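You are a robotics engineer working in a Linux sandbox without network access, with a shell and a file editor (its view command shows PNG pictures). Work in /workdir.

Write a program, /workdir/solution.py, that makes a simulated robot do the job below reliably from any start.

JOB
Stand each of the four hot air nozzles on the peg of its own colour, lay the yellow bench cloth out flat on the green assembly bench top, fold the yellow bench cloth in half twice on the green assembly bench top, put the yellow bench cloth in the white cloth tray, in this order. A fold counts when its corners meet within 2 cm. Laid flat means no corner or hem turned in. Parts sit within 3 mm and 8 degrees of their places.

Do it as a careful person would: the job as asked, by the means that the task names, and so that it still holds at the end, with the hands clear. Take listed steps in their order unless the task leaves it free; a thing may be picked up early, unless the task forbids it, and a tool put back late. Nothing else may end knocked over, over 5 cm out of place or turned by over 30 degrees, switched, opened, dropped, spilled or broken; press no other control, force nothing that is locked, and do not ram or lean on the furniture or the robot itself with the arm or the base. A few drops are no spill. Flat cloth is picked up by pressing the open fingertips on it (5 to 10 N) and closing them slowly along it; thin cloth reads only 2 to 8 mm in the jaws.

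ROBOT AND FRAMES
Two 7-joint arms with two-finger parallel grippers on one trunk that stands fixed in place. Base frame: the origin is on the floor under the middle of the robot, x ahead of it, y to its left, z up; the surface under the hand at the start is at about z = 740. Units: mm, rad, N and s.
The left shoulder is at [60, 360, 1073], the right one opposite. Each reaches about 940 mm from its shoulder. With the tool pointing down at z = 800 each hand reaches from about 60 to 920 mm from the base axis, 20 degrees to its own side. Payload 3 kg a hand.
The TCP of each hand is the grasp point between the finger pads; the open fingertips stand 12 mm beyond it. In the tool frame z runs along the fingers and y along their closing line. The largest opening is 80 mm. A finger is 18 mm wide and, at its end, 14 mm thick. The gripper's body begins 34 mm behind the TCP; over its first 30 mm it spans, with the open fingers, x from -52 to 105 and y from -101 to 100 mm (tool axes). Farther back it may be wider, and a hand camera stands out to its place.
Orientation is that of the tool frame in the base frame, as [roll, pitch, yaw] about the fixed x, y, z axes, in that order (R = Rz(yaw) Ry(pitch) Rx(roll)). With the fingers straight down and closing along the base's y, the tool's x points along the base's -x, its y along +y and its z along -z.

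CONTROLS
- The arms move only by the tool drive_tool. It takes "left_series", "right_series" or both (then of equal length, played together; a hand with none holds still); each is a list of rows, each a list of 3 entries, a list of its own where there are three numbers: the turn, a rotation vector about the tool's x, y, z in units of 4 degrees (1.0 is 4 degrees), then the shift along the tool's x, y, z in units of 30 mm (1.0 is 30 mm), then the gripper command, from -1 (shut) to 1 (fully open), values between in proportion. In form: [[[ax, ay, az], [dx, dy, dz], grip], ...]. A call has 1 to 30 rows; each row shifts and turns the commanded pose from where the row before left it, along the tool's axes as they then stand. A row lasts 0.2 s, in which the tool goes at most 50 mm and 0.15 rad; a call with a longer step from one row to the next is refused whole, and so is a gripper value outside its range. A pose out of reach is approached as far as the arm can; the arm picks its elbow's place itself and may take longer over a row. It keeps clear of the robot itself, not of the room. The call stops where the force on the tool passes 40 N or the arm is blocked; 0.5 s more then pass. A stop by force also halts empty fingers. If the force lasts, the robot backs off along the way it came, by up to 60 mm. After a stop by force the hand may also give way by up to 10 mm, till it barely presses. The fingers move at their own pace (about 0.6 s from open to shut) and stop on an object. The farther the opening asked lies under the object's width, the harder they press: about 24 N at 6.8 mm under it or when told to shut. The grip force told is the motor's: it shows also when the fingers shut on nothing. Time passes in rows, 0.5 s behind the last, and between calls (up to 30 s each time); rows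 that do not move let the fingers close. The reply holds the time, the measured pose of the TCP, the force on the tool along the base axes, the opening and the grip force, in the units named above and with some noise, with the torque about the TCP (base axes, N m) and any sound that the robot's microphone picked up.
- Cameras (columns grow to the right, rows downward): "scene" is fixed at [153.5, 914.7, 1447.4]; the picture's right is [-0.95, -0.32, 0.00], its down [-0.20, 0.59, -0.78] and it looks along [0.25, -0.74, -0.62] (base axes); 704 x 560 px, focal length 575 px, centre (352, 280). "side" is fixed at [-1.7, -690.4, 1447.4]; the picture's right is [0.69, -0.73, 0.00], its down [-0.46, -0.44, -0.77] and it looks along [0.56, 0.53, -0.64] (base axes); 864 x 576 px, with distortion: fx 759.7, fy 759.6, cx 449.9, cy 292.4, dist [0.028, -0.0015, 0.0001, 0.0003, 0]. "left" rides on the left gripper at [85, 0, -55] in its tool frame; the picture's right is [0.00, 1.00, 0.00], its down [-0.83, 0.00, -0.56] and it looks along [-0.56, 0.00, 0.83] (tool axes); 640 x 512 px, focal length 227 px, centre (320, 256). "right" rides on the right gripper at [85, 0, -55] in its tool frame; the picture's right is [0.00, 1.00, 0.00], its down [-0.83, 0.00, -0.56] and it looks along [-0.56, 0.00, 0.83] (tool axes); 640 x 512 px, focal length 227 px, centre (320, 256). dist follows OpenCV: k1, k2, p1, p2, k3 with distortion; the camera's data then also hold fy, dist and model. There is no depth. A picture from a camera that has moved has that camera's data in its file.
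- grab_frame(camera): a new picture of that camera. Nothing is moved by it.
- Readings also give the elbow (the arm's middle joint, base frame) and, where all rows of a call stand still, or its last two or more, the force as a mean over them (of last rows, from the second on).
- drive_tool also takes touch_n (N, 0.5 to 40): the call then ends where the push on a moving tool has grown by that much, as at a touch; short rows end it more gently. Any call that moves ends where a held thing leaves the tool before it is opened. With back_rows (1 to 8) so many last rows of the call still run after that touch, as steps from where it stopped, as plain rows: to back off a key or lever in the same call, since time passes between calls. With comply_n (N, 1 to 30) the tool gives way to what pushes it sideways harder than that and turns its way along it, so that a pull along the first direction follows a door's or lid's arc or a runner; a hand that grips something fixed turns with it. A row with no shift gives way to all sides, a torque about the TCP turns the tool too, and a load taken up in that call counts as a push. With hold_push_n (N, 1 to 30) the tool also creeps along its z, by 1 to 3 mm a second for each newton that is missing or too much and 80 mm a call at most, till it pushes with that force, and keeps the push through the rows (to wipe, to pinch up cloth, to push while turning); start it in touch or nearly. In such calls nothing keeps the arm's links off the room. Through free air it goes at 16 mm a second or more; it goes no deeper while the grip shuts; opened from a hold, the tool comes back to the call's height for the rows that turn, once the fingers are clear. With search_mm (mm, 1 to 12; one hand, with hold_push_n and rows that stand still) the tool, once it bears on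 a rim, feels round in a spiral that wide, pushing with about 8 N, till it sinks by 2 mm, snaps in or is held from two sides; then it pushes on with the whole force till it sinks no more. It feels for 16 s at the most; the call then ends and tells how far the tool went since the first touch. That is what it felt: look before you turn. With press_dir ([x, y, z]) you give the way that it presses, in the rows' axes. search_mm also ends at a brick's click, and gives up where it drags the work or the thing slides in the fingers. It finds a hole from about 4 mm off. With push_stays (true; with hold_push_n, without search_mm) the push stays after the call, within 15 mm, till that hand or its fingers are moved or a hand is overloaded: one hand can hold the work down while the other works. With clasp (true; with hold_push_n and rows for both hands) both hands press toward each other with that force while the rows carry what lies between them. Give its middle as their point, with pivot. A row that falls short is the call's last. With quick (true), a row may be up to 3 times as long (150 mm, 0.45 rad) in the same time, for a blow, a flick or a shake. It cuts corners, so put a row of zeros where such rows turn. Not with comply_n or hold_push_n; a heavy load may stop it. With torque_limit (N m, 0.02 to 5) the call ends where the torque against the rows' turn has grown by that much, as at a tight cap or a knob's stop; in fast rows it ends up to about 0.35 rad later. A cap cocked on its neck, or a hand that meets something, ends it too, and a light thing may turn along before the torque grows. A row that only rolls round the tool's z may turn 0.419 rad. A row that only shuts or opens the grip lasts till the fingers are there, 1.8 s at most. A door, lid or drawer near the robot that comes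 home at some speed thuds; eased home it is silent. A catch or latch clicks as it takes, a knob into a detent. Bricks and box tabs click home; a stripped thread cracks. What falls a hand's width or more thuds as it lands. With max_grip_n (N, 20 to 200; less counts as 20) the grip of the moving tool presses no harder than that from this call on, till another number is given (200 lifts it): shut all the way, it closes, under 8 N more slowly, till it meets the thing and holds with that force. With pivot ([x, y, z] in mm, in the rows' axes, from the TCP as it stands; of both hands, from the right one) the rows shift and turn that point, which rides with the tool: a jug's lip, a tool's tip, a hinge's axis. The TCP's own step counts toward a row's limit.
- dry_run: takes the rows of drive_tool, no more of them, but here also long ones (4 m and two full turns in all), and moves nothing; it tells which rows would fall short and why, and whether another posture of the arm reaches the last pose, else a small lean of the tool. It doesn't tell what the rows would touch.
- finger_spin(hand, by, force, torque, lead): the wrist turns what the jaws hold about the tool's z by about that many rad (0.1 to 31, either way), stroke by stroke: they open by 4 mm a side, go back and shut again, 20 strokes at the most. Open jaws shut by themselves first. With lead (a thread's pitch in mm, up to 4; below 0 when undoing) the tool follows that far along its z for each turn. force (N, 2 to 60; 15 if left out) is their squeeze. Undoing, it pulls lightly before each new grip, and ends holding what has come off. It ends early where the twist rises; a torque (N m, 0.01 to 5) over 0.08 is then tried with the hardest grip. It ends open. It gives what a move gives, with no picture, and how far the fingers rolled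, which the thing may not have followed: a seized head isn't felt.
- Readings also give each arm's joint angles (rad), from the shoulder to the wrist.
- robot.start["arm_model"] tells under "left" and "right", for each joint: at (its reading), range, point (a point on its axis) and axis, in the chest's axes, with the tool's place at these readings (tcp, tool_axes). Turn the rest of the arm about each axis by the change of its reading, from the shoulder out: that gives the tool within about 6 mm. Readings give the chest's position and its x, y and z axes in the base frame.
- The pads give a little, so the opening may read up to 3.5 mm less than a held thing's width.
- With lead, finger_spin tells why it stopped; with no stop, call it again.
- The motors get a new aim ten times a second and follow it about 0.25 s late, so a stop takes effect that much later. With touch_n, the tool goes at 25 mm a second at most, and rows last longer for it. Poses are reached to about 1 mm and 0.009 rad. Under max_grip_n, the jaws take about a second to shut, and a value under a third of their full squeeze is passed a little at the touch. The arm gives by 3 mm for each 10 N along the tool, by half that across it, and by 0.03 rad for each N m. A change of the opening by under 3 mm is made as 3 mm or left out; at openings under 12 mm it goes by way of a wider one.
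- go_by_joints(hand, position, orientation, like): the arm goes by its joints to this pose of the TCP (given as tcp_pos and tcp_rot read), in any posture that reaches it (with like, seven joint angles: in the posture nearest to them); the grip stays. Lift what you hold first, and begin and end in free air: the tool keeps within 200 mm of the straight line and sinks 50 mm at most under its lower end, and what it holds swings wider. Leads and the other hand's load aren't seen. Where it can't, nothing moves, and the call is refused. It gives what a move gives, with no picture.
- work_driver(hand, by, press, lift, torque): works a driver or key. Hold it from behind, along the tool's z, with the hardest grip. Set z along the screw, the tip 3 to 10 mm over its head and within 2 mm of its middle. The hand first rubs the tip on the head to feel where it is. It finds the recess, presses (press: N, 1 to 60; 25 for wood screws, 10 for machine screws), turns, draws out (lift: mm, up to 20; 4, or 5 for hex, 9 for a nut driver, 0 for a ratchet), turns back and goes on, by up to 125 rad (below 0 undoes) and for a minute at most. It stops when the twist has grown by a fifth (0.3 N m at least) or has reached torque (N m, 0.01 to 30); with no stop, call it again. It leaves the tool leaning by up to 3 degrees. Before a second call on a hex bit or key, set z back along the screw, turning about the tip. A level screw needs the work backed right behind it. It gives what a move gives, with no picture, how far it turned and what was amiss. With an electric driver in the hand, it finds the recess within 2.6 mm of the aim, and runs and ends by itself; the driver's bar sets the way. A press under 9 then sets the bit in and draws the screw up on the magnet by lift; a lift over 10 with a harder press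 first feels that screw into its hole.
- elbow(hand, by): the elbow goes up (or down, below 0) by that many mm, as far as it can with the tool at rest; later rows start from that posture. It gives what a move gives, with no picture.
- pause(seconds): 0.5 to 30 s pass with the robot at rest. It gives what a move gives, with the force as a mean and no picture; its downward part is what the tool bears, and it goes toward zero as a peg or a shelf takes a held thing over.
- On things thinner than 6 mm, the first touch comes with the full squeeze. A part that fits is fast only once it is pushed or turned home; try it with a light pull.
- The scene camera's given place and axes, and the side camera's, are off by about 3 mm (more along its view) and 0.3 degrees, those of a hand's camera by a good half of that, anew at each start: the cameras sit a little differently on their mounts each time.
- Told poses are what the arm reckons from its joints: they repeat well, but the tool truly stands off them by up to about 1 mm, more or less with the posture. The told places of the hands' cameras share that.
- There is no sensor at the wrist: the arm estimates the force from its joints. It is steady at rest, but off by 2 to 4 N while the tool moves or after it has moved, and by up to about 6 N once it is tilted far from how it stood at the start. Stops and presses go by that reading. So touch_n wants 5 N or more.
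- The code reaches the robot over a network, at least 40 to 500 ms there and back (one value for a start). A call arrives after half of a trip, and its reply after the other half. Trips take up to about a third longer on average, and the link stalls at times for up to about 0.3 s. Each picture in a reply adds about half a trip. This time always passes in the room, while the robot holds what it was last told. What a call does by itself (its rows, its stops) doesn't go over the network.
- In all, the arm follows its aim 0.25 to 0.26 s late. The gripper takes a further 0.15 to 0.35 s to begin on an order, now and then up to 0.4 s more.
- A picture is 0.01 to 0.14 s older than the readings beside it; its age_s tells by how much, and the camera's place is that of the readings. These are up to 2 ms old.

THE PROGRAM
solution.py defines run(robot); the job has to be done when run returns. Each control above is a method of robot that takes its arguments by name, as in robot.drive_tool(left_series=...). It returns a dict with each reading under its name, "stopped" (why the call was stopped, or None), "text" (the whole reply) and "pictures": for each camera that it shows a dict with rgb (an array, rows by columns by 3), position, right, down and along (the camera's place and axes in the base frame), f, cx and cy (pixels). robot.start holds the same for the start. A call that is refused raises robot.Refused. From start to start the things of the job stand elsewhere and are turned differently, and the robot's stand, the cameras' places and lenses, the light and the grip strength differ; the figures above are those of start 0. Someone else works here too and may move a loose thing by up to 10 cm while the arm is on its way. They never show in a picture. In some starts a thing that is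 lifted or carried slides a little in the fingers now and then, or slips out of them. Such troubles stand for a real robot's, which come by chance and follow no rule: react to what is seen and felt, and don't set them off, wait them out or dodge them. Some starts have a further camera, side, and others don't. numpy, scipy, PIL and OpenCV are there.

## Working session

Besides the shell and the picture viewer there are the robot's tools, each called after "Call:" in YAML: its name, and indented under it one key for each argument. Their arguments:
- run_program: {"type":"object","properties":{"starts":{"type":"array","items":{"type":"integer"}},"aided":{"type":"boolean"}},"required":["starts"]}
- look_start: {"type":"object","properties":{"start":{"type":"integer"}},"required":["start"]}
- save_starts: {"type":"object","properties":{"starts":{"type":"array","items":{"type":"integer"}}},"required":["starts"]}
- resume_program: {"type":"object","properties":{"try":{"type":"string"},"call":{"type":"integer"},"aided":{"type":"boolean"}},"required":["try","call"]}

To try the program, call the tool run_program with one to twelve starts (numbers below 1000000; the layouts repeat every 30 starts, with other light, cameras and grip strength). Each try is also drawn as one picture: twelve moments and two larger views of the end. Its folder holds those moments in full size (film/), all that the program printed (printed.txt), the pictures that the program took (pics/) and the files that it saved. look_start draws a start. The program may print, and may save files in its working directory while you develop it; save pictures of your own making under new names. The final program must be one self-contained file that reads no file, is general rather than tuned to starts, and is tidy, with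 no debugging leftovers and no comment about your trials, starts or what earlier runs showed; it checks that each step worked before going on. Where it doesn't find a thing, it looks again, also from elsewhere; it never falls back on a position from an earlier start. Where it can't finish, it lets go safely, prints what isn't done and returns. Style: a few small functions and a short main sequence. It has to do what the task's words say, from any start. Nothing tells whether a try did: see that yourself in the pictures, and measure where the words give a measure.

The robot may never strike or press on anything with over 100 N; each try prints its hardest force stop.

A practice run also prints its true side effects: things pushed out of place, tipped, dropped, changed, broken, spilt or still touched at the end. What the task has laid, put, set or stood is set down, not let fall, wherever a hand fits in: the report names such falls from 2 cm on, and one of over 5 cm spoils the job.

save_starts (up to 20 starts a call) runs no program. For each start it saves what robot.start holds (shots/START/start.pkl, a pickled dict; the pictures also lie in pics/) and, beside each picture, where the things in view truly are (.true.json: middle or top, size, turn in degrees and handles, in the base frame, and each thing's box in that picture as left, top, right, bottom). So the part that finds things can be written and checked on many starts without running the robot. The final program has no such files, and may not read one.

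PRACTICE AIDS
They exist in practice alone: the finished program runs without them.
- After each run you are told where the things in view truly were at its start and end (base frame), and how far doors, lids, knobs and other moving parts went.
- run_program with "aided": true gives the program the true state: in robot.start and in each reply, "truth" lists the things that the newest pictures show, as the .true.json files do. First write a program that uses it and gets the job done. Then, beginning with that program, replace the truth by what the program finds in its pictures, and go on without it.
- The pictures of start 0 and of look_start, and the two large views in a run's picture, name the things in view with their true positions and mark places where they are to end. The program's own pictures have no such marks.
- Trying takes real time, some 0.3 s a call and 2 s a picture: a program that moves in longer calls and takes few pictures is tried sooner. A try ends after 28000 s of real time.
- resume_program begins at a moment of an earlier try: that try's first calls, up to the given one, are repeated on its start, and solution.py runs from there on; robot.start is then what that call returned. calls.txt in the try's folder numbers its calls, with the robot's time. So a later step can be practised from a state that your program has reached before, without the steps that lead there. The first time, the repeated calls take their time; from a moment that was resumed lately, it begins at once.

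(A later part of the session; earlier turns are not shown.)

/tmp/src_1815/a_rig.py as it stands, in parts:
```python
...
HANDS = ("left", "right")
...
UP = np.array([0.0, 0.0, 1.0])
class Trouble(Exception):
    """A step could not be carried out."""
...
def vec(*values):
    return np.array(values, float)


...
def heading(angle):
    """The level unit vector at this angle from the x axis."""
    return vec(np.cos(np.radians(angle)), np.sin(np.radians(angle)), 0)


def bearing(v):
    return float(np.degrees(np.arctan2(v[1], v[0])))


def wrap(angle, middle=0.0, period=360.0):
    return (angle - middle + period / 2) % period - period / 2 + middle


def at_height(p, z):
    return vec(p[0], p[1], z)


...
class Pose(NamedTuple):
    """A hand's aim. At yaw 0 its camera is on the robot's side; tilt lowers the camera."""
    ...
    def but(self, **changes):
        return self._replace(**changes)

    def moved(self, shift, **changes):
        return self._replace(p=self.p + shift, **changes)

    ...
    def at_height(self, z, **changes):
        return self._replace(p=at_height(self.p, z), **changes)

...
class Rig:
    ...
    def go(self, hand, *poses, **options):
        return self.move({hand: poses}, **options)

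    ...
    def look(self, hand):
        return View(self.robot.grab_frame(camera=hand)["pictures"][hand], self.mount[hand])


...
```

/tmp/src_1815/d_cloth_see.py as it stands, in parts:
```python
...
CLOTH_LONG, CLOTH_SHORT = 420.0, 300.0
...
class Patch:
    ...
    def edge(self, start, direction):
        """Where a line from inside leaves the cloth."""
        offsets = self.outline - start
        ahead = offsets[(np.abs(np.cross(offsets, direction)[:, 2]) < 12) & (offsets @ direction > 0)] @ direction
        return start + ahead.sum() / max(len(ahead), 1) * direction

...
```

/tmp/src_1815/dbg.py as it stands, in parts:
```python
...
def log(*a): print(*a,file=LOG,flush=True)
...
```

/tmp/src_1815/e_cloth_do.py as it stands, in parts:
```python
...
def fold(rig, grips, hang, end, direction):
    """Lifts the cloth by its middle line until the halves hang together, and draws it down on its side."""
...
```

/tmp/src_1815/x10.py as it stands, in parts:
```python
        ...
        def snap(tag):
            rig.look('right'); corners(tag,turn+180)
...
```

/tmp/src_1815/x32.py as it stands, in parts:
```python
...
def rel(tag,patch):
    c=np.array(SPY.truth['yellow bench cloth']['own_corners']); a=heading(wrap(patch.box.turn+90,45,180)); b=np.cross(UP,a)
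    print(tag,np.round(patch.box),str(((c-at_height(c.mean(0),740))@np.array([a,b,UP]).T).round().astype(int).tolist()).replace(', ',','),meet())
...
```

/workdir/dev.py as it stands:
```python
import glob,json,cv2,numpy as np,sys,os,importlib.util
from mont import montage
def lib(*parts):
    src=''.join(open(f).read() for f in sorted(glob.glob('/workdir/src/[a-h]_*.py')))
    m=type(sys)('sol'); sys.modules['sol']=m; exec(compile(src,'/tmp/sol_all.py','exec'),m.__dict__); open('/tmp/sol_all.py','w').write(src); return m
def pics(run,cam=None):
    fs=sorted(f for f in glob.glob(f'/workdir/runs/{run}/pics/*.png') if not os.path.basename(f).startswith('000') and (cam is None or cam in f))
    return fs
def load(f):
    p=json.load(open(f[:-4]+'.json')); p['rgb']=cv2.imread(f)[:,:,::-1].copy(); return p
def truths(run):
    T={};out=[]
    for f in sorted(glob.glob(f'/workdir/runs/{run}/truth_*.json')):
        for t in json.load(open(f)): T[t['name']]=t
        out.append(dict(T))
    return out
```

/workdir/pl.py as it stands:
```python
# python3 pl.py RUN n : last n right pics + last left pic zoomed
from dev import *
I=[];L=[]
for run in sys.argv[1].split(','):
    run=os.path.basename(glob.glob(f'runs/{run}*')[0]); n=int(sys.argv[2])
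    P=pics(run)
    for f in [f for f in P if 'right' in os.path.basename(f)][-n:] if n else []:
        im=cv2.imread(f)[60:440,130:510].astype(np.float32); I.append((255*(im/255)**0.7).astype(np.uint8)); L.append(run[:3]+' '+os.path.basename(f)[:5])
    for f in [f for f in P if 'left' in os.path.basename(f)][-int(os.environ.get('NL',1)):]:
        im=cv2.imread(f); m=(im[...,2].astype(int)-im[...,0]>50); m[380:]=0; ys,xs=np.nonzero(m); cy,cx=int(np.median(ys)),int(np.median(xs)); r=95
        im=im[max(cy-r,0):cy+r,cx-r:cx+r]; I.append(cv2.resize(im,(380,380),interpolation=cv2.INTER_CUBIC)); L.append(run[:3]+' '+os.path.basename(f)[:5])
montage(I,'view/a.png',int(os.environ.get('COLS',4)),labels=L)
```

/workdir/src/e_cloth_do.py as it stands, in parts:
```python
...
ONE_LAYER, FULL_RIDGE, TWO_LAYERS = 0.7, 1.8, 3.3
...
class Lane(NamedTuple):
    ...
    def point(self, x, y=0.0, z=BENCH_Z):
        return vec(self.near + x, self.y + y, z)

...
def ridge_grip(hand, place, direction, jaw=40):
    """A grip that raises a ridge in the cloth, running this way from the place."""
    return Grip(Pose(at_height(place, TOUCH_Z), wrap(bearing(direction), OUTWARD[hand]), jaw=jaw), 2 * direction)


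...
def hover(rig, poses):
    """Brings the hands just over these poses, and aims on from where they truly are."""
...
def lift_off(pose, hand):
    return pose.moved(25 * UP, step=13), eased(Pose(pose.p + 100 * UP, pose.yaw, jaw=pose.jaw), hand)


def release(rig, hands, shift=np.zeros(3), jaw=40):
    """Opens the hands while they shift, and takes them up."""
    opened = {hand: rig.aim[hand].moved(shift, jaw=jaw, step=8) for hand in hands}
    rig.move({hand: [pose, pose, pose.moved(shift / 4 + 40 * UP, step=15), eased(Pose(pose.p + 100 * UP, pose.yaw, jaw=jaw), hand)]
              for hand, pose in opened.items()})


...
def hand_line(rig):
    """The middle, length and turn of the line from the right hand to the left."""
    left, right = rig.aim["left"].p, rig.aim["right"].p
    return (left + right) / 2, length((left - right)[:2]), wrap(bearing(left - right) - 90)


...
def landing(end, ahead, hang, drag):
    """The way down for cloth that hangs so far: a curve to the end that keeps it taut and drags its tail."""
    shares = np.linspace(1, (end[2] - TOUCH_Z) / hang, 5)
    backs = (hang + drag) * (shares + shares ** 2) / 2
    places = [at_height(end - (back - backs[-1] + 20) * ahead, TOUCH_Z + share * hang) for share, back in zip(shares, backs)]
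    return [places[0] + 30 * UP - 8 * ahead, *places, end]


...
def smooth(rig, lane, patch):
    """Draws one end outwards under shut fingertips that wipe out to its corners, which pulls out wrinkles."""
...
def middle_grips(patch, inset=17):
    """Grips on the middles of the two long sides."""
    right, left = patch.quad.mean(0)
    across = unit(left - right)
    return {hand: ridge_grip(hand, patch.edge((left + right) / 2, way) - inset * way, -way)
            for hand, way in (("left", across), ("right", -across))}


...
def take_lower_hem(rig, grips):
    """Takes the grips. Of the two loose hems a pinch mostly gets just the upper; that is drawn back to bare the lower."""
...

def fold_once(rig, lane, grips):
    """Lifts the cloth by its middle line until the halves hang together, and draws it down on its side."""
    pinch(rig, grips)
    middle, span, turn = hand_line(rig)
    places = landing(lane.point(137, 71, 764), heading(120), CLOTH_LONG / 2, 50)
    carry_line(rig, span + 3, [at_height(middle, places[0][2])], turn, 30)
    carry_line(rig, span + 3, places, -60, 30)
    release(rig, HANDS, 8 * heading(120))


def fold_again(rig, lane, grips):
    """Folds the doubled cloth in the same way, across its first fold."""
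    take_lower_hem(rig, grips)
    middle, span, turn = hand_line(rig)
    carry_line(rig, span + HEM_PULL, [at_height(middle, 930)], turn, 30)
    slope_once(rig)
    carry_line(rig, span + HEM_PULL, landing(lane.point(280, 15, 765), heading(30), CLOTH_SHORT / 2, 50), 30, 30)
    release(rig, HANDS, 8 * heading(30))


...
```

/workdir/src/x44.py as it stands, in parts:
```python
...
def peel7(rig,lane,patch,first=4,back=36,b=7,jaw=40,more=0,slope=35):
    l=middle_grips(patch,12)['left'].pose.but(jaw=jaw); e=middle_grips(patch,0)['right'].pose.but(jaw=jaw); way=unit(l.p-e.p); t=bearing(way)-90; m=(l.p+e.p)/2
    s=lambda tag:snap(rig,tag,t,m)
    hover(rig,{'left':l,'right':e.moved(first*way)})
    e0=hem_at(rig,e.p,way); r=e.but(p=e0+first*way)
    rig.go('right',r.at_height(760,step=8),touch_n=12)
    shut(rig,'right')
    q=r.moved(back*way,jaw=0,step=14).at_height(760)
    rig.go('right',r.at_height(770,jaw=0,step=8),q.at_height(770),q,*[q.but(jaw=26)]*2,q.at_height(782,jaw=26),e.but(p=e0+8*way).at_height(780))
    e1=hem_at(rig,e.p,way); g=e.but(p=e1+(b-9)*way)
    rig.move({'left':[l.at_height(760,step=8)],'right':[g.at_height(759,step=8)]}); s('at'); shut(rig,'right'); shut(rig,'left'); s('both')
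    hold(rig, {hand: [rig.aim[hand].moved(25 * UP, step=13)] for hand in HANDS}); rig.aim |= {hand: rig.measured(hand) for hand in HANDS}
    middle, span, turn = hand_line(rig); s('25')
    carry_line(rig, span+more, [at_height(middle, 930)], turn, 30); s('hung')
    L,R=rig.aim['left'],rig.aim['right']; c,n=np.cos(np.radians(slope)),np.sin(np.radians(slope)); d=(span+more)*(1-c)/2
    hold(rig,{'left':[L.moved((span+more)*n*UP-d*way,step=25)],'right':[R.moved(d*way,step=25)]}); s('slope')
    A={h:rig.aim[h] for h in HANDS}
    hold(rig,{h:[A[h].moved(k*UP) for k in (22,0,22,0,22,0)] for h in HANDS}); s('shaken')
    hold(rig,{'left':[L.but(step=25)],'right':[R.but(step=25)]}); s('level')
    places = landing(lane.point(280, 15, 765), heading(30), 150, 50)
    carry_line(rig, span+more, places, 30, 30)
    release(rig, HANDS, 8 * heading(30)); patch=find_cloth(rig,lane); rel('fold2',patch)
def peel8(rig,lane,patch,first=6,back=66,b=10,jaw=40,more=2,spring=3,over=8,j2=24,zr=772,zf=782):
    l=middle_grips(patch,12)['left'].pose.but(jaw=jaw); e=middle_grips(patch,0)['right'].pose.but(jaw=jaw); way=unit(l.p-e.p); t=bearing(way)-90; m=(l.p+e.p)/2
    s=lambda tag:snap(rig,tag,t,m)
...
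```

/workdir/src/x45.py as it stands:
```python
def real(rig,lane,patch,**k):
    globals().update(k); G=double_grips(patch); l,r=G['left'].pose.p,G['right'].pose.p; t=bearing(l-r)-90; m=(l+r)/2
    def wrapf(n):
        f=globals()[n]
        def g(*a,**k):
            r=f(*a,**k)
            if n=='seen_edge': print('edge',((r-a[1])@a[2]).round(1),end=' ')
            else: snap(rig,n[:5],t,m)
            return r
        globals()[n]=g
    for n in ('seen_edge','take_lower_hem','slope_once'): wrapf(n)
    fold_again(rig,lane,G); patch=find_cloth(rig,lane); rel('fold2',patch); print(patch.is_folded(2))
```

View /workdir/view/a.png

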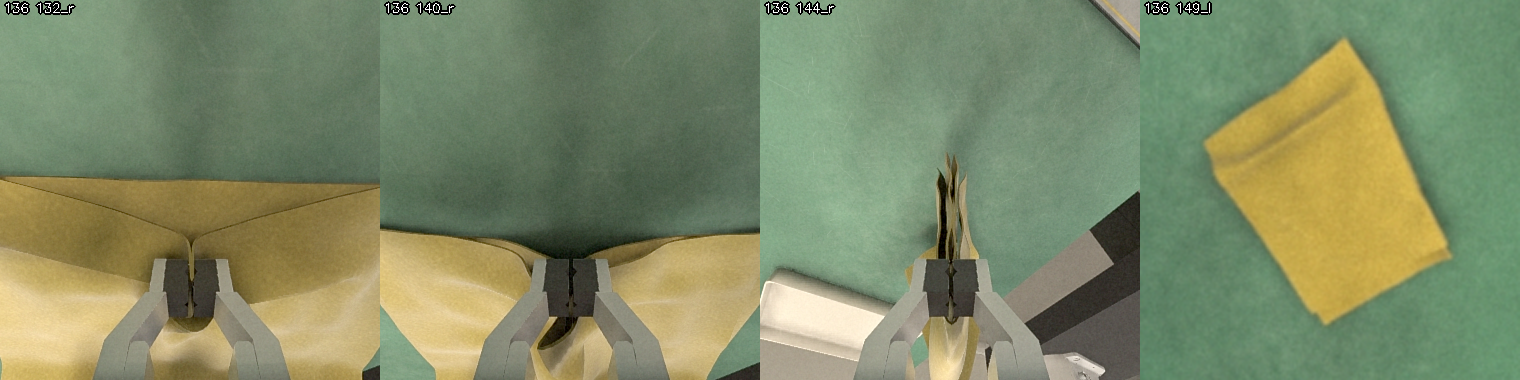

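```bash
cd /workdir; grep "drive" runs/136*/log.txt | sed 's/q\[[^]]*\]//g' | cut -c1-170 | sed -n 11,17p; python3 - <<'EOF'
p='src/e_cloth_do.py'; s=open(p).read()
def sub(a,b):
    global s
    assert s.count(a)==1,a
    s=s.replace(a,b)
sub('''    """Folds the doubled cloth in the same way, across its first fold."""
    take_lower_hem(rig, grips)
    middle, span, turn = hand_line(rig)
''','''    """Folds the doubled cloth across its first fold. A last draw to that side pulls the bottom layer smooth."""
    take_lower_hem(rig, grips)
    middle, span, turn = hand_line(rig)
    end = lane.point(280, 15, 765)
    places = [*landing(end - 14 * heading(30) - 25 * heading(120), heading(30), CLOTH_SHORT / 2, 50), end]
''')
sub('''landing(lane.point(280, 15, 765), heading(30), CLOTH_SHORT / 2, 50), 30, 30)
    release(rig, HANDS, 8 * heading(30))
''','''places, 30, 30)
    release(rig, HANDS, 8 * heading(30))
    stroke(rig, end - 115 * heading(30) - (span / 2 - 40) * heading(120), 5 * heading(30) - 15 * heading(120))
''')
sub('def fold_once(','''def stroke(rig, place, shift):
    """Draws the top layer along under the right hand's shut fingertips."""
    pose = Pose(at_height(place, 762), bearing(shift) + 180, jaw=0, step=8)
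    pose = pose.but(yaw=wrap(pose.yaw, 90))
    hover(rig, {"right": pose})
    rig.go("right", pose, touch_n=8)
    rig.go("right", *[rig.aim["right"]] * 4, rig.aim["right"].moved(shift, step=4), hold_push_n=5)
    rig.go("right", *lift_off(rig.aim["right"], "right"))


def fold_once(''')
open(p,'w').write(s)
EOF
python3 - <<'EOF'
s=open('/workdir/src/x45.py').read()
s=s.replace("    for n in ('seen_edge'","""    def stroke2(rig,place,shift,_f=stroke):
        rig.look('left'); rel('landed',patch); _f(rig,place,shift)
    globals()['stroke']=stroke2
    for n in ('seen_edge'""")
s=s.replace("rig.look('left'); rel('landed',patch)","snap(rig,'landed',30,lane.point(280,15)-150*heading(30)-105*heading(120))")
s=s.replace("rel('fold2',patch);","rel('fold2',patch); snap(rig,'end',30,lane.point(280,15)-150*heading(30)-105*heading(120),'left');")
open('/workdir/src/x45.py','w').write(s)
EOF
rm -rf lock/*; ./mk6.sh "x7 x14 x21 x32 x45" "V=[(real,{})]"
```

```text
[  88] #13 t=258.6 drive  |l [501.9, 122.2, 754.7] F[-1.9, -1.7, 7.5] o1.9  
[  92] #14 t=259.5 drive  |l [501.4, 121.9, 776.8] F[0.0, -1.1, -0.7] o1.9  |r [598.6, -44.6, 775.9] F[-0.5, 1.2, 0.0] o1.9  
[ 101] #16 t=261.4 drive  |l [499.6, 124.9, 930.4] F[1.5, -4.1, -1.1] o1.9  |r [600.3, -47.0, 930.2] F[-1.1, 5.0, -0.7] o1.9  
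[ 113] #17 t=264.4 drive  |l [499.8, 124.8, 930.3] F[1.3, -3.7, 0.6] o1.9  |r [600.3, -46.3, 930.4] F[-2.3, 5.0, 0.0] o1.9  
[ 133] #19 t=268.6 drive  |l [600.8, 149.4, 764.9] F[1.0, -4.5, 0.5] o1.9  |r [700.8, -22.6, 766.2] F[-3.1, 2.8, 0.9] o1.9  
[ 137] #20 t=270.6 drive  |l [607.5, 155.0, 864.3] F[-0.7, -0.9, 1.5] o40.0  |r [708.2, -19.8, 864.5] F[-0.4, 0.1, 0.2] o40.0  
[ 140] #21 t=273.9 drive  |r [470.4, -519.4, 1001.1] F[2.0, 1.2, -0.2] o79.9  
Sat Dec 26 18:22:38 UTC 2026
```

Call:
resume_program:
  try: "088_start3"
  call: 94
  aided: true

```text
start 3: the program ran to its end; ended at 286 s after 29 calls; force stops 0; side effects: none; picture: runs/137_start3/film.png
truly, at the start (base frame, mm): fine nozzle middle [532.0, -395.0, 769.0], turned 90.0 degrees; small nozzle middle [430.0, -433.0, 751.0], turned 159.0 degrees; medium nozzle middle [526.0, -256.0, 769.0], turned -178.0 degrees; wide nozzle middle [398.0, -306.0, 752.0], turned 128.0 degrees; yellow bench cloth middle [518.0, 77.0, 763.0], its own corners [[576.0, 89.0, 741.0], [587.0, 11.0, 757.0], [440.0, 18.0, 742.0], [519.0, 198.0, 741.0]], 16% lying open; green assembly bench top top [700.0, 60.0, 740.0], turned -90.0 degrees; white cloth tray top [596.0, 397.0, 744.0], turned 88.0 degrees; nozzle rack middle [585.0, -300.0, 760.0], turned -90.0 degrees; nozzle panel middle [535.0, -300.0, 744.0], turned -90.0 degrees; cloth tray middle [596.0, 397.0, 755.0], turned -92.0 degrees
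truly, at the end (base frame, mm): fine nozzle middle [532.0, -395.0, 769.0], turned 90.0 degrees; small nozzle middle [430.0, -433.0, 751.0], turned 159.0 degrees; medium nozzle middle [526.0, -256.0, 769.0], turned -178.0 degrees; wide nozzle middle [398.0, -306.0, 752.0], turned 128.0 degrees; yellow bench cloth middle [604.0, 37.0, 744.0], its own corners [[595.0, -87.0, 745.0], [595.0, -83.0, 741.0], [604.0, -82.0, 741.0], [597.0, -86.0, 748.0]], 26% lying open; green assembly bench top top [700.0, 60.0, 740.0], turned -90.0 degrees; white cloth tray top [596.0, 397.0, 744.0], turned 88.0 degrees; nozzle panel middle [535.0, -300.0, 744.0], turned -90.0 degrees; nozzle rack middle [585.0, -300.0, 760.0], turned -90.0 degrees
real {}
edge -8.5 edge -4.5 take_ [[-129,-100,1],[130,-101,3],[114,-109,6],[-113,-103,4]] 2.7 2.7
slope [[-9,-98,44],[4,-99,44],[11,-99,47],[-18,-97,51]] 2.7 2.7
landed [[21,14,6],[24,15,1],[33,12,1],[22,17,9]] 39.7 39.7
fold2 [217. 155. -57.] [[-4,-1,5],[-2,3,1],[7,-1,1],[-1,-1,8]] meet [4, 6, 8, 9, 11, 11]
end [[26,3,5],[28,6,1],[37,3,1],[29,3,8]] 79.9 79.9
True
```

```bash
cd /workdir; grep NOTE runs/137*/log.txt; python3 pl.py 137 3
```

```text
   NOTE r3.0
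   NOTE r2.7
   NOTE l2.7
```

```bash
cd /workdir; python3 - <<'EOF'
p='src/e_cloth_do.py'; s=open(p).read()
def sub(a,b):
    global s
    assert s.count(a)==1,a
    s=s.replace(a,b)
sub('''    return {hand: ridge_grip(hand, patch.edge((left + right) / 2, way) - inset * way, -way)
''','''    return {hand: ridge_grip(hand, patch.edge((left + right) / 2, way) - inset * way, -way)._replace(least=FULL_RIDGE)
''')
open(p,'w').write(s)
EOF
cat > src/x46.py <<'EOF'
def corners(rig,tag,t,m,cam='right'):
    rig.robot.grab_frame(camera=cam); T=SPY.truth.get('yellow bench cloth')
    if not T: return
    c=np.array(T['own_corners']); c=c[ORDER[0]] if ORDER else c
    log('   NOTE',tag+str(((c-at_height(m,740))@vec(heading(t),heading(t+90),UP).T).round().astype(int).tolist()).replace(', ',','))
ORDER=[]
def seen_edge(rig,place,inward,_f=seen_edge):
    r=_f(rig,place,inward); log('   NOTE',f"e{(r-place)@inward:.1f}"); return r
def take_lower_hem(rig,grips,_f=take_lower_hem):
    T=SPY.truth.get('yellow bench cloth')
    if T:
        c=np.array(T['own_corners']); i=np.argsort(c@heading(30)); a,b=(pr[np.argsort(c[pr,2])] for pr in (i[2:],i[:2]))
        ORDER[:]=[[a[1],a[0],b[0],b[1]]]; m=(grips['left'].pose.p+grips['right'].pose.p)/2
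        log('   NOTE','f1'+str(((c[ORDER[0]]-at_height(m,740))@vec(heading(30),heading(120),UP).T).round().astype(int).tolist()).replace(', ',','))
    _f(rig,grips)
def slope_once(rig,_f=slope_once):
    _f(rig); m,_,t=hand_line(rig); corners(rig,'hung',t,m)
def stroke(rig,place,shift,_f=stroke):
    corners(rig,'landed',30,place); _f(rig,place,shift); corners(rig,'stroked',30,place)
def lay_flat(rig,lane,patch,_f=lay_flat):
    LAID.append(1)
    if len(LAID)>MAXF: raise Trouble('enough')
    return _f(rig,lane,patch)
LAID=[]; MAXF=2
EOF
./mk6.sh "x7 x14 x46" "CAP=600; NOZ=False"; timeout 300 python3 mock2.py x7 x14 x46 2>&1 | tail -3; ./mk6.sh "x7 x14 x46" "CAP=600; NOZ=False"
```

```text
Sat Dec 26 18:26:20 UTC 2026
  File "<string>", line 8, in seen_edge
  File "sol", line 1201, in seen_edge
AttributeError: 'NoneType' object has no attribute 'sample'
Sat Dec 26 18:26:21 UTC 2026
```

Call:
run_program:
  starts: [4,16,27,29]
  aided: true

```text
start 4: the program ran to its end; ended at 340 s after 130 calls; force stops 0; side effects: none; picture: runs/138_start4/film.png
truly, at the start (base frame, mm): fine nozzle middle [450.0, -312.0, 769.0], turned 57.0 degrees; small nozzle middle [501.0, -231.0, 769.0], turned -90.0 degrees; medium nozzle middle [444.0, -229.0, 769.0], turned -38.0 degrees; wide nozzle middle [501.0, -277.0, 769.0], turned -90.0 degrees; yellow bench cloth middle [578.0, 43.0, 763.0], its own corners [[631.0, 69.0, 741.0], [668.0, -5.0, 752.0], [537.0, -43.0, 741.0], [605.0, 163.0, 768.0]], 16% lying open; green assembly bench top top [700.0, 60.0, 740.0], turned -90.0 degrees; white cloth tray top [583.0, 383.0, 744.0], turned 98.0 degrees; nozzle panel middle [535.0, -300.0, 744.0], turned -90.0 degrees; nozzle rack middle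 [585.0, -300.0, 760.0], turned -90.0 degrees; cloth tray middle [583.0, 383.0, 755.0], turned -82.0 degrees
truly, at the end (base frame, mm): fine nozzle middle [450.0, -312.0, 769.0], turned 57.0 degrees; small nozzle middle [501.0, -231.0, 769.0], turned -90.0 degrees; medium nozzle middle [444.0, -229.0, 769.0], turned -38.0 degrees; wide nozzle middle [501.0, -277.0, 769.0], turned -90.0 degrees; yellow bench cloth middle [579.0, 386.0, 750.0], its own corners [[695.0, 331.0, 745.0], [692.0, 326.0, 746.0], [680.0, 326.0, 750.0], [662.0, 330.0, 745.0]], 26% lying open; green assembly bench top top [700.0, 60.0, 740.0], turned -90.0 degrees; white cloth tray top [583.0, 383.0, 744.0], turned 98.0 degrees; cloth tray middle [583.0, 383.0, 755.0], turned -82.0 degrees; nozzle panel middle [535.0, -300.0, 744.0], turned -90.0 degrees; nozzle rack middle [585.0, -300.0, 760.0], turned -90.0 degrees
The job is done.

start 16: the program ran to its end; ended at 352 s after 144 calls; force stops 2, the hardest at 40 N; side effects: none; picture: runs/138_start16/film.png
truly, at the start (base frame, mm): fine nozzle middle [527.0, -242.0, 769.0], turned 98.0 degrees; small nozzle middle [530.0, -377.0, 769.0], turned 6.0 degrees; medium nozzle middle [456.0, -273.0, 769.0], turned -49.0 degrees; wide nozzle middle [398.0, -364.0, 752.0], turned 36.0 degrees; yellow bench cloth middle [544.0, 4.0, 762.0], its own corners [[601.0, 38.0, 741.0], [632.0, -42.0, 755.0], [493.0, -63.0, 741.0], [553.0, 114.0, 741.0]], 17% lying open; green assembly bench top top [700.0, 60.0, 740.0], turned -90.0 degrees; white cloth tray top [592.0, 370.0, 744.0], turned 76.0 degrees; nozzle panel middle [535.0, -300.0, 744.0], turned -90.0 degrees; nozzle rack middle [585.0, -300.0, 760.0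], turned -90.0 degrees; cloth tray middle [592.0, 370.0, 755.0], turned -104.0 degrees
truly, at the end (base frame, mm): fine nozzle middle [527.0, -242.0, 769.0], turned 98.0 degrees; small nozzle middle [530.0, -377.0, 769.0], turned 6.0 degrees; medium nozzle middle [456.0, -273.0, 769.0], turned -49.0 degrees; wide nozzle middle [398.0, -364.0, 752.0], turned 36.0 degrees; yellow bench cloth middle [593.0, 372.0, 748.0], its own corners [[673.0, 279.0, 754.0], [672.0, 277.0, 749.0], [680.0, 294.0, 745.0], [665.0, 279.0, 752.0]], 26% lying open; green assembly bench top top [700.0, 60.0, 740.0], turned -90.0 degrees; white cloth tray top [592.0, 370.0, 744.0], turned 76.0 degrees; cloth tray middle [592.0, 370.0, 755.0], turned -104.0 degrees; nozzle panel middle [535.0, -300.0, 744.0], turned -90.0 degrees; nozzle rack middle [585.0, -300.0, 760.0], turned -90.0 degrees
The job is done.

start 27: the program ran to its end; ended at 711 s after 302 calls; force stops 1, the hardest at 40 N; side effects: none; picture: runs/138_start27/film.png
truly, at the start (base frame, mm): fine nozzle middle [514.0, -372.0, 769.0], turned -126.0 degrees; small nozzle middle [527.0, -282.0, 769.0], turned -146.0 degrees; medium nozzle middle [449.0, -236.0, 769.0], turned -170.0 degrees; wide nozzle middle [404.0, -368.0, 752.0], turned -122.0 degrees; yellow bench cloth middle [573.0, 55.0, 761.0], its own corners [[622.0, 68.0, 741.0], [651.0, -3.0, 758.0], [514.0, -9.0, 741.0], [600.0, 177.0, 746.0]], 17% lying open; green assembly bench top top [700.0, 60.0, 740.0], turned -90.0 degrees; white cloth tray top [603.0, 386.0, 744.0], turned 92.0 degrees; nozzle rack middle [585.0, -300.0, 760.0], turned -90.0 degrees; nozzle panel middle [535.0, -300.0, 744.0], turned -90.0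 degrees; cloth tray middle [603.0, 386.0, 755.0], turned -88.0 degrees
truly, at the end (base frame, mm): fine nozzle middle [514.0, -372.0, 769.0], turned -126.0 degrees; small nozzle middle [527.0, -282.0, 769.0], turned -146.0 degrees; medium nozzle middle [449.0, -236.0, 769.0], turned -170.0 degrees; wide nozzle middle [404.0, -368.0, 752.0], turned -122.0 degrees; yellow bench cloth middle [467.0, 24.0, 752.0], its own corners [[585.0, 204.0, 754.0], [501.0, 233.0, 743.0], [430.0, -135.0, 741.0], [489.0, -173.0, 741.0]], 50% lying open; green assembly bench top top [700.0, 60.0, 740.0], turned -90.0 degrees; white cloth tray top [603.0, 386.0, 744.0], turned 92.0 degrees; nozzle panel middle [535.0, -300.0, 744.0], turned -90.0 degrees; nozzle rack middle [585.0, -300.0, 760.0], turned -90.0 degrees; cloth tray middle [603.0, 386.0, 755.0], turned -88.0 degrees
Not done: folding the cloth and putting it in the tray (cap).

start 29: the program ran to its end; ended at 629 s after 230 calls; force stops 1, the hardest at 40 N; side effects: none; picture: runs/138_start29/film.png
truly, at the start (base frame, mm): fine nozzle middle [469.0, -396.0, 769.0], turned -4.0 degrees; small nozzle middle [521.0, -332.0, 769.0], turned -170.0 degrees; medium nozzle middle [396.0, -238.0, 751.0], turned -143.0 degrees; wide nozzle middle [516.0, -221.0, 769.0], turned 11.0 degrees; yellow bench cloth middle [549.0, 102.0, 761.0], its own corners [[605.0, 128.0, 741.0], [642.0, 57.0, 755.0], [531.0, 1.0, 741.0], [515.0, 225.0, 742.0]], 17% lying open; green assembly bench top top [700.0, 60.0, 740.0], turned -90.0 degrees; white cloth tray top [642.0, 392.0, 744.0], turned 97.0 degrees; nozzle rack middle [585.0, -300.0, 760.0], turned -90.0 degrees; nozzle panel middle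 [535.0, -300.0, 744.0], turned -90.0 degrees; cloth tray middle [642.0, 392.0, 755.0], turned -83.0 degrees
truly, at the end (base frame, mm): fine nozzle middle [469.0, -396.0, 769.0], turned -4.0 degrees; small nozzle middle [521.0, -332.0, 769.0], turned -170.0 degrees; medium nozzle middle [396.0, -238.0, 751.0], turned -143.0 degrees; wide nozzle middle [516.0, -221.0, 769.0], turned 11.0 degrees; yellow bench cloth middle [604.0, 73.0, 745.0], its own corners [[813.0, -53.0, 742.0], [787.0, 83.0, 747.0], [394.0, 144.0, 749.0], [399.0, -35.0, 741.0]], 70% lying open; green assembly bench top top [700.0, 60.0, 740.0], turned -90.0 degrees; white cloth tray top [642.0, 392.0, 744.0], turned 97.0 degrees; nozzle panel middle [535.0, -300.0, 744.0], turned -90.0 degrees; nozzle rack middle [585.0, -300.0, 760.0], turned -90.0 degrees; cloth tray middle [642.0, 392.0, 755.0], turned -83.0 degrees
Not done: folding the cloth and putting it in the tray (cap).
```

```bash
cd /workdir; python3 cs.py '138*' | cut -c1-700
```

```text
== 138_start16
 put_cloth_away lane (374.0,19.8,Tray(593.4,368.9,-14.2))
#14 [183,177,28] mid [535,0.6] A22769 0.17 diagonal l5.0 l r3.0 r363 short_hem l2.6 spread:180
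#46 [390,300,-4] mid [600,4] A107528 blunt -16/2/5/3 flaw 7/28/34/72 0.86 s:26 s:26
#56 [413,299,-8] mid [599,4] A107977 blunt -27/1/5/4 flaw 7/67/34/19 0.86 r2.6 F#60 l2.0* spread:90 F#65
#69 [428,270,-1] mid [602,22] A107198 blunt 12/-5/4/-1 flaw 51/40/4/31 0.85 s:26 s:26 s:26
#77 [414,304,-0.1] mid [604,39] A119966 blunt 12/-3/4/3 flaw 7/13/30/29 0.96 s:18
#84 [414,300,0.3] mid [590,30] A120732 blunt 6/-3/5/4 flaw 10/5/11/23 0.97 smooth
#89 [419,301,0.6] mid [617,33] A123193 blunt 5/-3/3/2 flaw 4/5/6/11 L [408,413] W [294,294] [0] FLAT meet [292,294,413,413,503,510] 0.98 fold_once r3.6 l3.3
#100 [303,213,30] mid [555,16] A63443 L [297,297] W [206,204] [1]  meet [5,6,293,295,297,298] 0.51 fold_again f1[[150,-96,5],[154,-95,1],[-143,-97,3],[-145,-102,6]] e-7.5 r3.0 e-4.5 r3.0 l4.0 hung[[13,-100,63],[-3,-99,43],[-19,-87,46],[-12,-82,36]] landed[[10,-43,1],[-12,-39,5],[-12,-38,12],[-24,-26,4]] stroked[[16,-56,1],[-6,-53,5],[-6,-52,11],[-18,-41,4]]
#128 [215,162,-56] mid [606,-0.6] A33727 L [207,207] W [147,147] [2]  meet [6,17,18,23,25,37] 0.27 stow l5.0
#140 [211,156,-14] mid [592,371] A32181 L [207,204] W [149,145] [2]  meet [5,8,8,19,19,22] 0.26 lane (374.0,19.1,Tray(592.9,367.1,-14.0)) withdraw
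   [ 761] #144 t=351.6 driv
== 138_start27
 put_cloth_away lane (371.0,42.2,Tray(599.9,389.1,2.3))
#14 [190,170,-69] mid [571,62] A22071 0.17 diagonal l6.7* l r1.7 SLIP#28[hold<pinch<pinch<take_tip<take_tip<take_diagonal<lay_flat]
#36 [191,144,-56] mid [563,-6] A21299 0.17 diagonal l3.1 l r2.7 r309 l3.6 l395 short_hem l2.9 spread:180
#81 [413,275,4] mid [591,65] A86871 0.7 s:26
#85 [417,275,3] mid [581,65] A92017 0.74 r2.8 l2.5 spread:-90
#97 [423,272,1] mid [584,56] A109519 blunt 0/2/-5/1 flaw 51/32/11/11 0.87 s:26 s:26 s:26
#107 [424,302,0.4] mid [586,40] A122898 blunt 3/1/2/1 flaw 15/4/13/11 L [406,419] W [296,283] []  meet [284,297,407,415,497,510] 0.99 smooth
#112 [423,302,0.0] mid [615,43] A125100 blunt 3/2/4/1 flaw 9/4/10/6 L [413,419] W [294,289] [0] FLAT meet [291,294,414,415,506,509] 0.99 fold_once r2.4 l2.8
#124 [305,213,29] mid [543,39] A63532 L [298,299] W [205,200] [1]  meet [4,16,288,289,300,301] 0.51 fold_again f1[[140,-104,11],[151,-102,1],[-148,-99,1],[-149,-103,2]] e-10.0 r2.9 e-8.0 r2.0 l2.2 hung[[16,-94,66],[-4,-95,45],[-16,-91,44],[-10,-80,37]] landed[[10,-36,1],[-10,-32,5],[-14,-31,7],[-26,-16,1]] stroked[[11,-37,1],[-8,-34,5],[-12,-32,7],[-23,-24,1]]
#152 [213,162,-59] mid [593,40] A33050 L [199,200] W [144,157] [2]  meet [5,15,18,20,24,36] 0.27 stow l32.1******* SLIP#164[nip<nip<pinch<pinch<stow]
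#171 [212,156,-58] mid [592,40] A31719 L [208,199] W [143,150] [2]  meet [5,9,10,20,23,27] 0.26 stow l31.8******* SLIP#183[nip<nip<pinch<pinch<stow]
#190 [211,157,-57] mid [589,35] A31820 L [204,196] W [142,152] [2]  meet [3,9,10,17,20,22] 0.26 stow l31.9******* SLIP#202[nip<nip<pinch<pinch<stow]
#209 [213,157,-55] mid [584,31] A31536 L [205,195] W [141,152] [2]  meet [3,8,10,15,19,22] 0.26 stow l31.9******* SLIP#221[nip<nip<pinch<pinch<stow]
#228 [212,157,-56] mid [580,27] A31481 L [203,195] W [143,152] [2]  meet [3,9,11,14,19,21] 0.26 stow l32.2******* SLIP#240[nip<nip<pinch<pinch<stow]
#247 [212,157,-56] mid [576,24] A31265 L [204,194] W [141,152] []  meet [2,8,10,15,20,22] 0.25 diagonal r2.9 r l3.6* l330 r5.7 r287 l2.9 l313 short_hem larm SLIP#294[hover<pinch<pinch<take_short_hem<lay_flat] F#295
#300 [452,185,89] mid [476,41] A63373 L [392,445] W [99,183] []  meet [70,90,373,375,389,406] 0.5 withdraw
   [1879] #302 t=711.1 driv
== 138_start29
 put_cloth_away lane (375.0,38.0,Tray(642.1,391.5,6.6))
#14 [208,164,-60] mid [545,107] A21677 0.17 diagonal l3.0 l r2.6 r387 short_hem l2.6 spread:180
#46 [394,297,0.8] mid [605,39] A113425 blunt -2/0/2/5 flaw 7/6/37/35 0.91 s:26 s:26
#55 [393,298,0.8] mid [606,39] A113378 blunt -2/0/3/5 flaw 8/7/38/35 0.91 s:26 s:26 s:26 s:26
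#68 [420,298,0.0] mid [590,39] A122633 blunt 3/1/3/5 flaw 9/8/5/6 L [412,413] W [290,290] [0] FLAT meet [291,295,411,416,503,511] 0.99 fold_once r3.0 l3.0
#81 [299,213,29] mid [558,31] A62432 L [292,293] W [204,206] [1]  meet [2,4,296,297,297,299] 0.51 fold_again f1[[146,-100,2],[148,-99,1],[-151,-95,1],[-149,-98,1]] e-11.0 r4.3 e15.0 l6.6* hung[[13,-100,51],[-4,-96,43],[-7,-94,48],[-14,-101,46]] landed[[2,-53,2],[-7,-51,3],[-14,-50,4],[-13,-53,5]] stroked[[11,-66,2],[1,-65,3],[-6,-64,4],[-4,-68,5]]
#109 [217,156,-54] mid [611,13] A32736 L [204,212] W [143,146] [2]  meet [4,6,7,10,15,17] 0.27 stow l32.0******* SLIP#121[nip<nip<pinch<pinch<stow]
#127 [216,161,-51] mid [609,9] A32807 L [201,203] W [138,154] [2]  meet [3,6,7,7,7,13] 0.27 stow l31.7******* SLIP#139[nip<nip<pinch<pinch<stow]
#145 [217,163,-51] mid [607,7] A33036 L [195,204] W [143,156] []  meet [5,7,7,8,13,14] 0.27 diagonal r2.6 r l5.0 l175 rarm r2.6 r208 larm l3.0 l388 short_hem l3.0 spread:180
#212 [393,273,2] mid [601,51] A94112 0.75 s:26
#216 [429,256,3] mid [598,50] A95314 0.76 r3.0 l2.0 spread:90 F#224
#228 [420,220,1] mid [611,51] A86376 0.7 withdraw
   [1634] #230 t=628.9 driv
== 138_start4
 put_cloth_away lane (373.0,34.2,Tray(583.7,383.4,7.7))
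#14 [220,136,-76] mid [582,55] A20128 0.16 diagonal l3.1 l r2.4 r379 short_hem l3.1 spread:180
#46 [392,296,-7] mid [594,22] A108502 blunt 3/-3/3/6 flaw 13/22/37/69 0.86 s:26 s:26
#56 [419,299,-10] mid [575,17] A112350 blunt -23/2/3/1 flaw 5/38/39/15 0.9 s:26 s:26 s:26 s:26 s:26 s:26
#73 [424,301,-11] mid [558,24] A124463 blunt 1/1/2/2 flaw 8/6/4/3 L [415,415] W [296,290] [0] FLAT meet [291,295,416,417,508,510] 0.99 fold_once r2.7 l2.7
#84 [302,213,29] mid [552,33] A63006 L [294,298] W [205,204] [1]  meet [2,4,295,296,298,299] 0.51 fold_again f1[[146,-99,3],[147,-100,1],[-152,-98,1],[-149,-101,2]] e-9.5 r2.7 e-8.5 r2.0 l2.4 hung[[16,-76,47],[-2,-106,44],[1,-95,43],[-11,-78,44]] landed[[-5,-18,1],[-7,-43,1],[-15,-38,3],[-19,-18,5]] stroked[[-1,-30,1],[-2,-56,1],[-10,-51,2],[-13,-34,6]]
#112 [214,163,-57] mid [608,18] A32699 L [204,210] W [141,142] [2]  meet [9,14,18,23,25,26] 0.26 stow l3.4**
#126 [213,157,6] mid [582,388] A32160 L [207,205] W [147,145] [2]  meet [6,13,17,19,30,33] 0.26 lane (373.0,33.8,Tray(583.6,382.4,7.6)) withdraw
   [ 739] #130 t=339.7 driv
```

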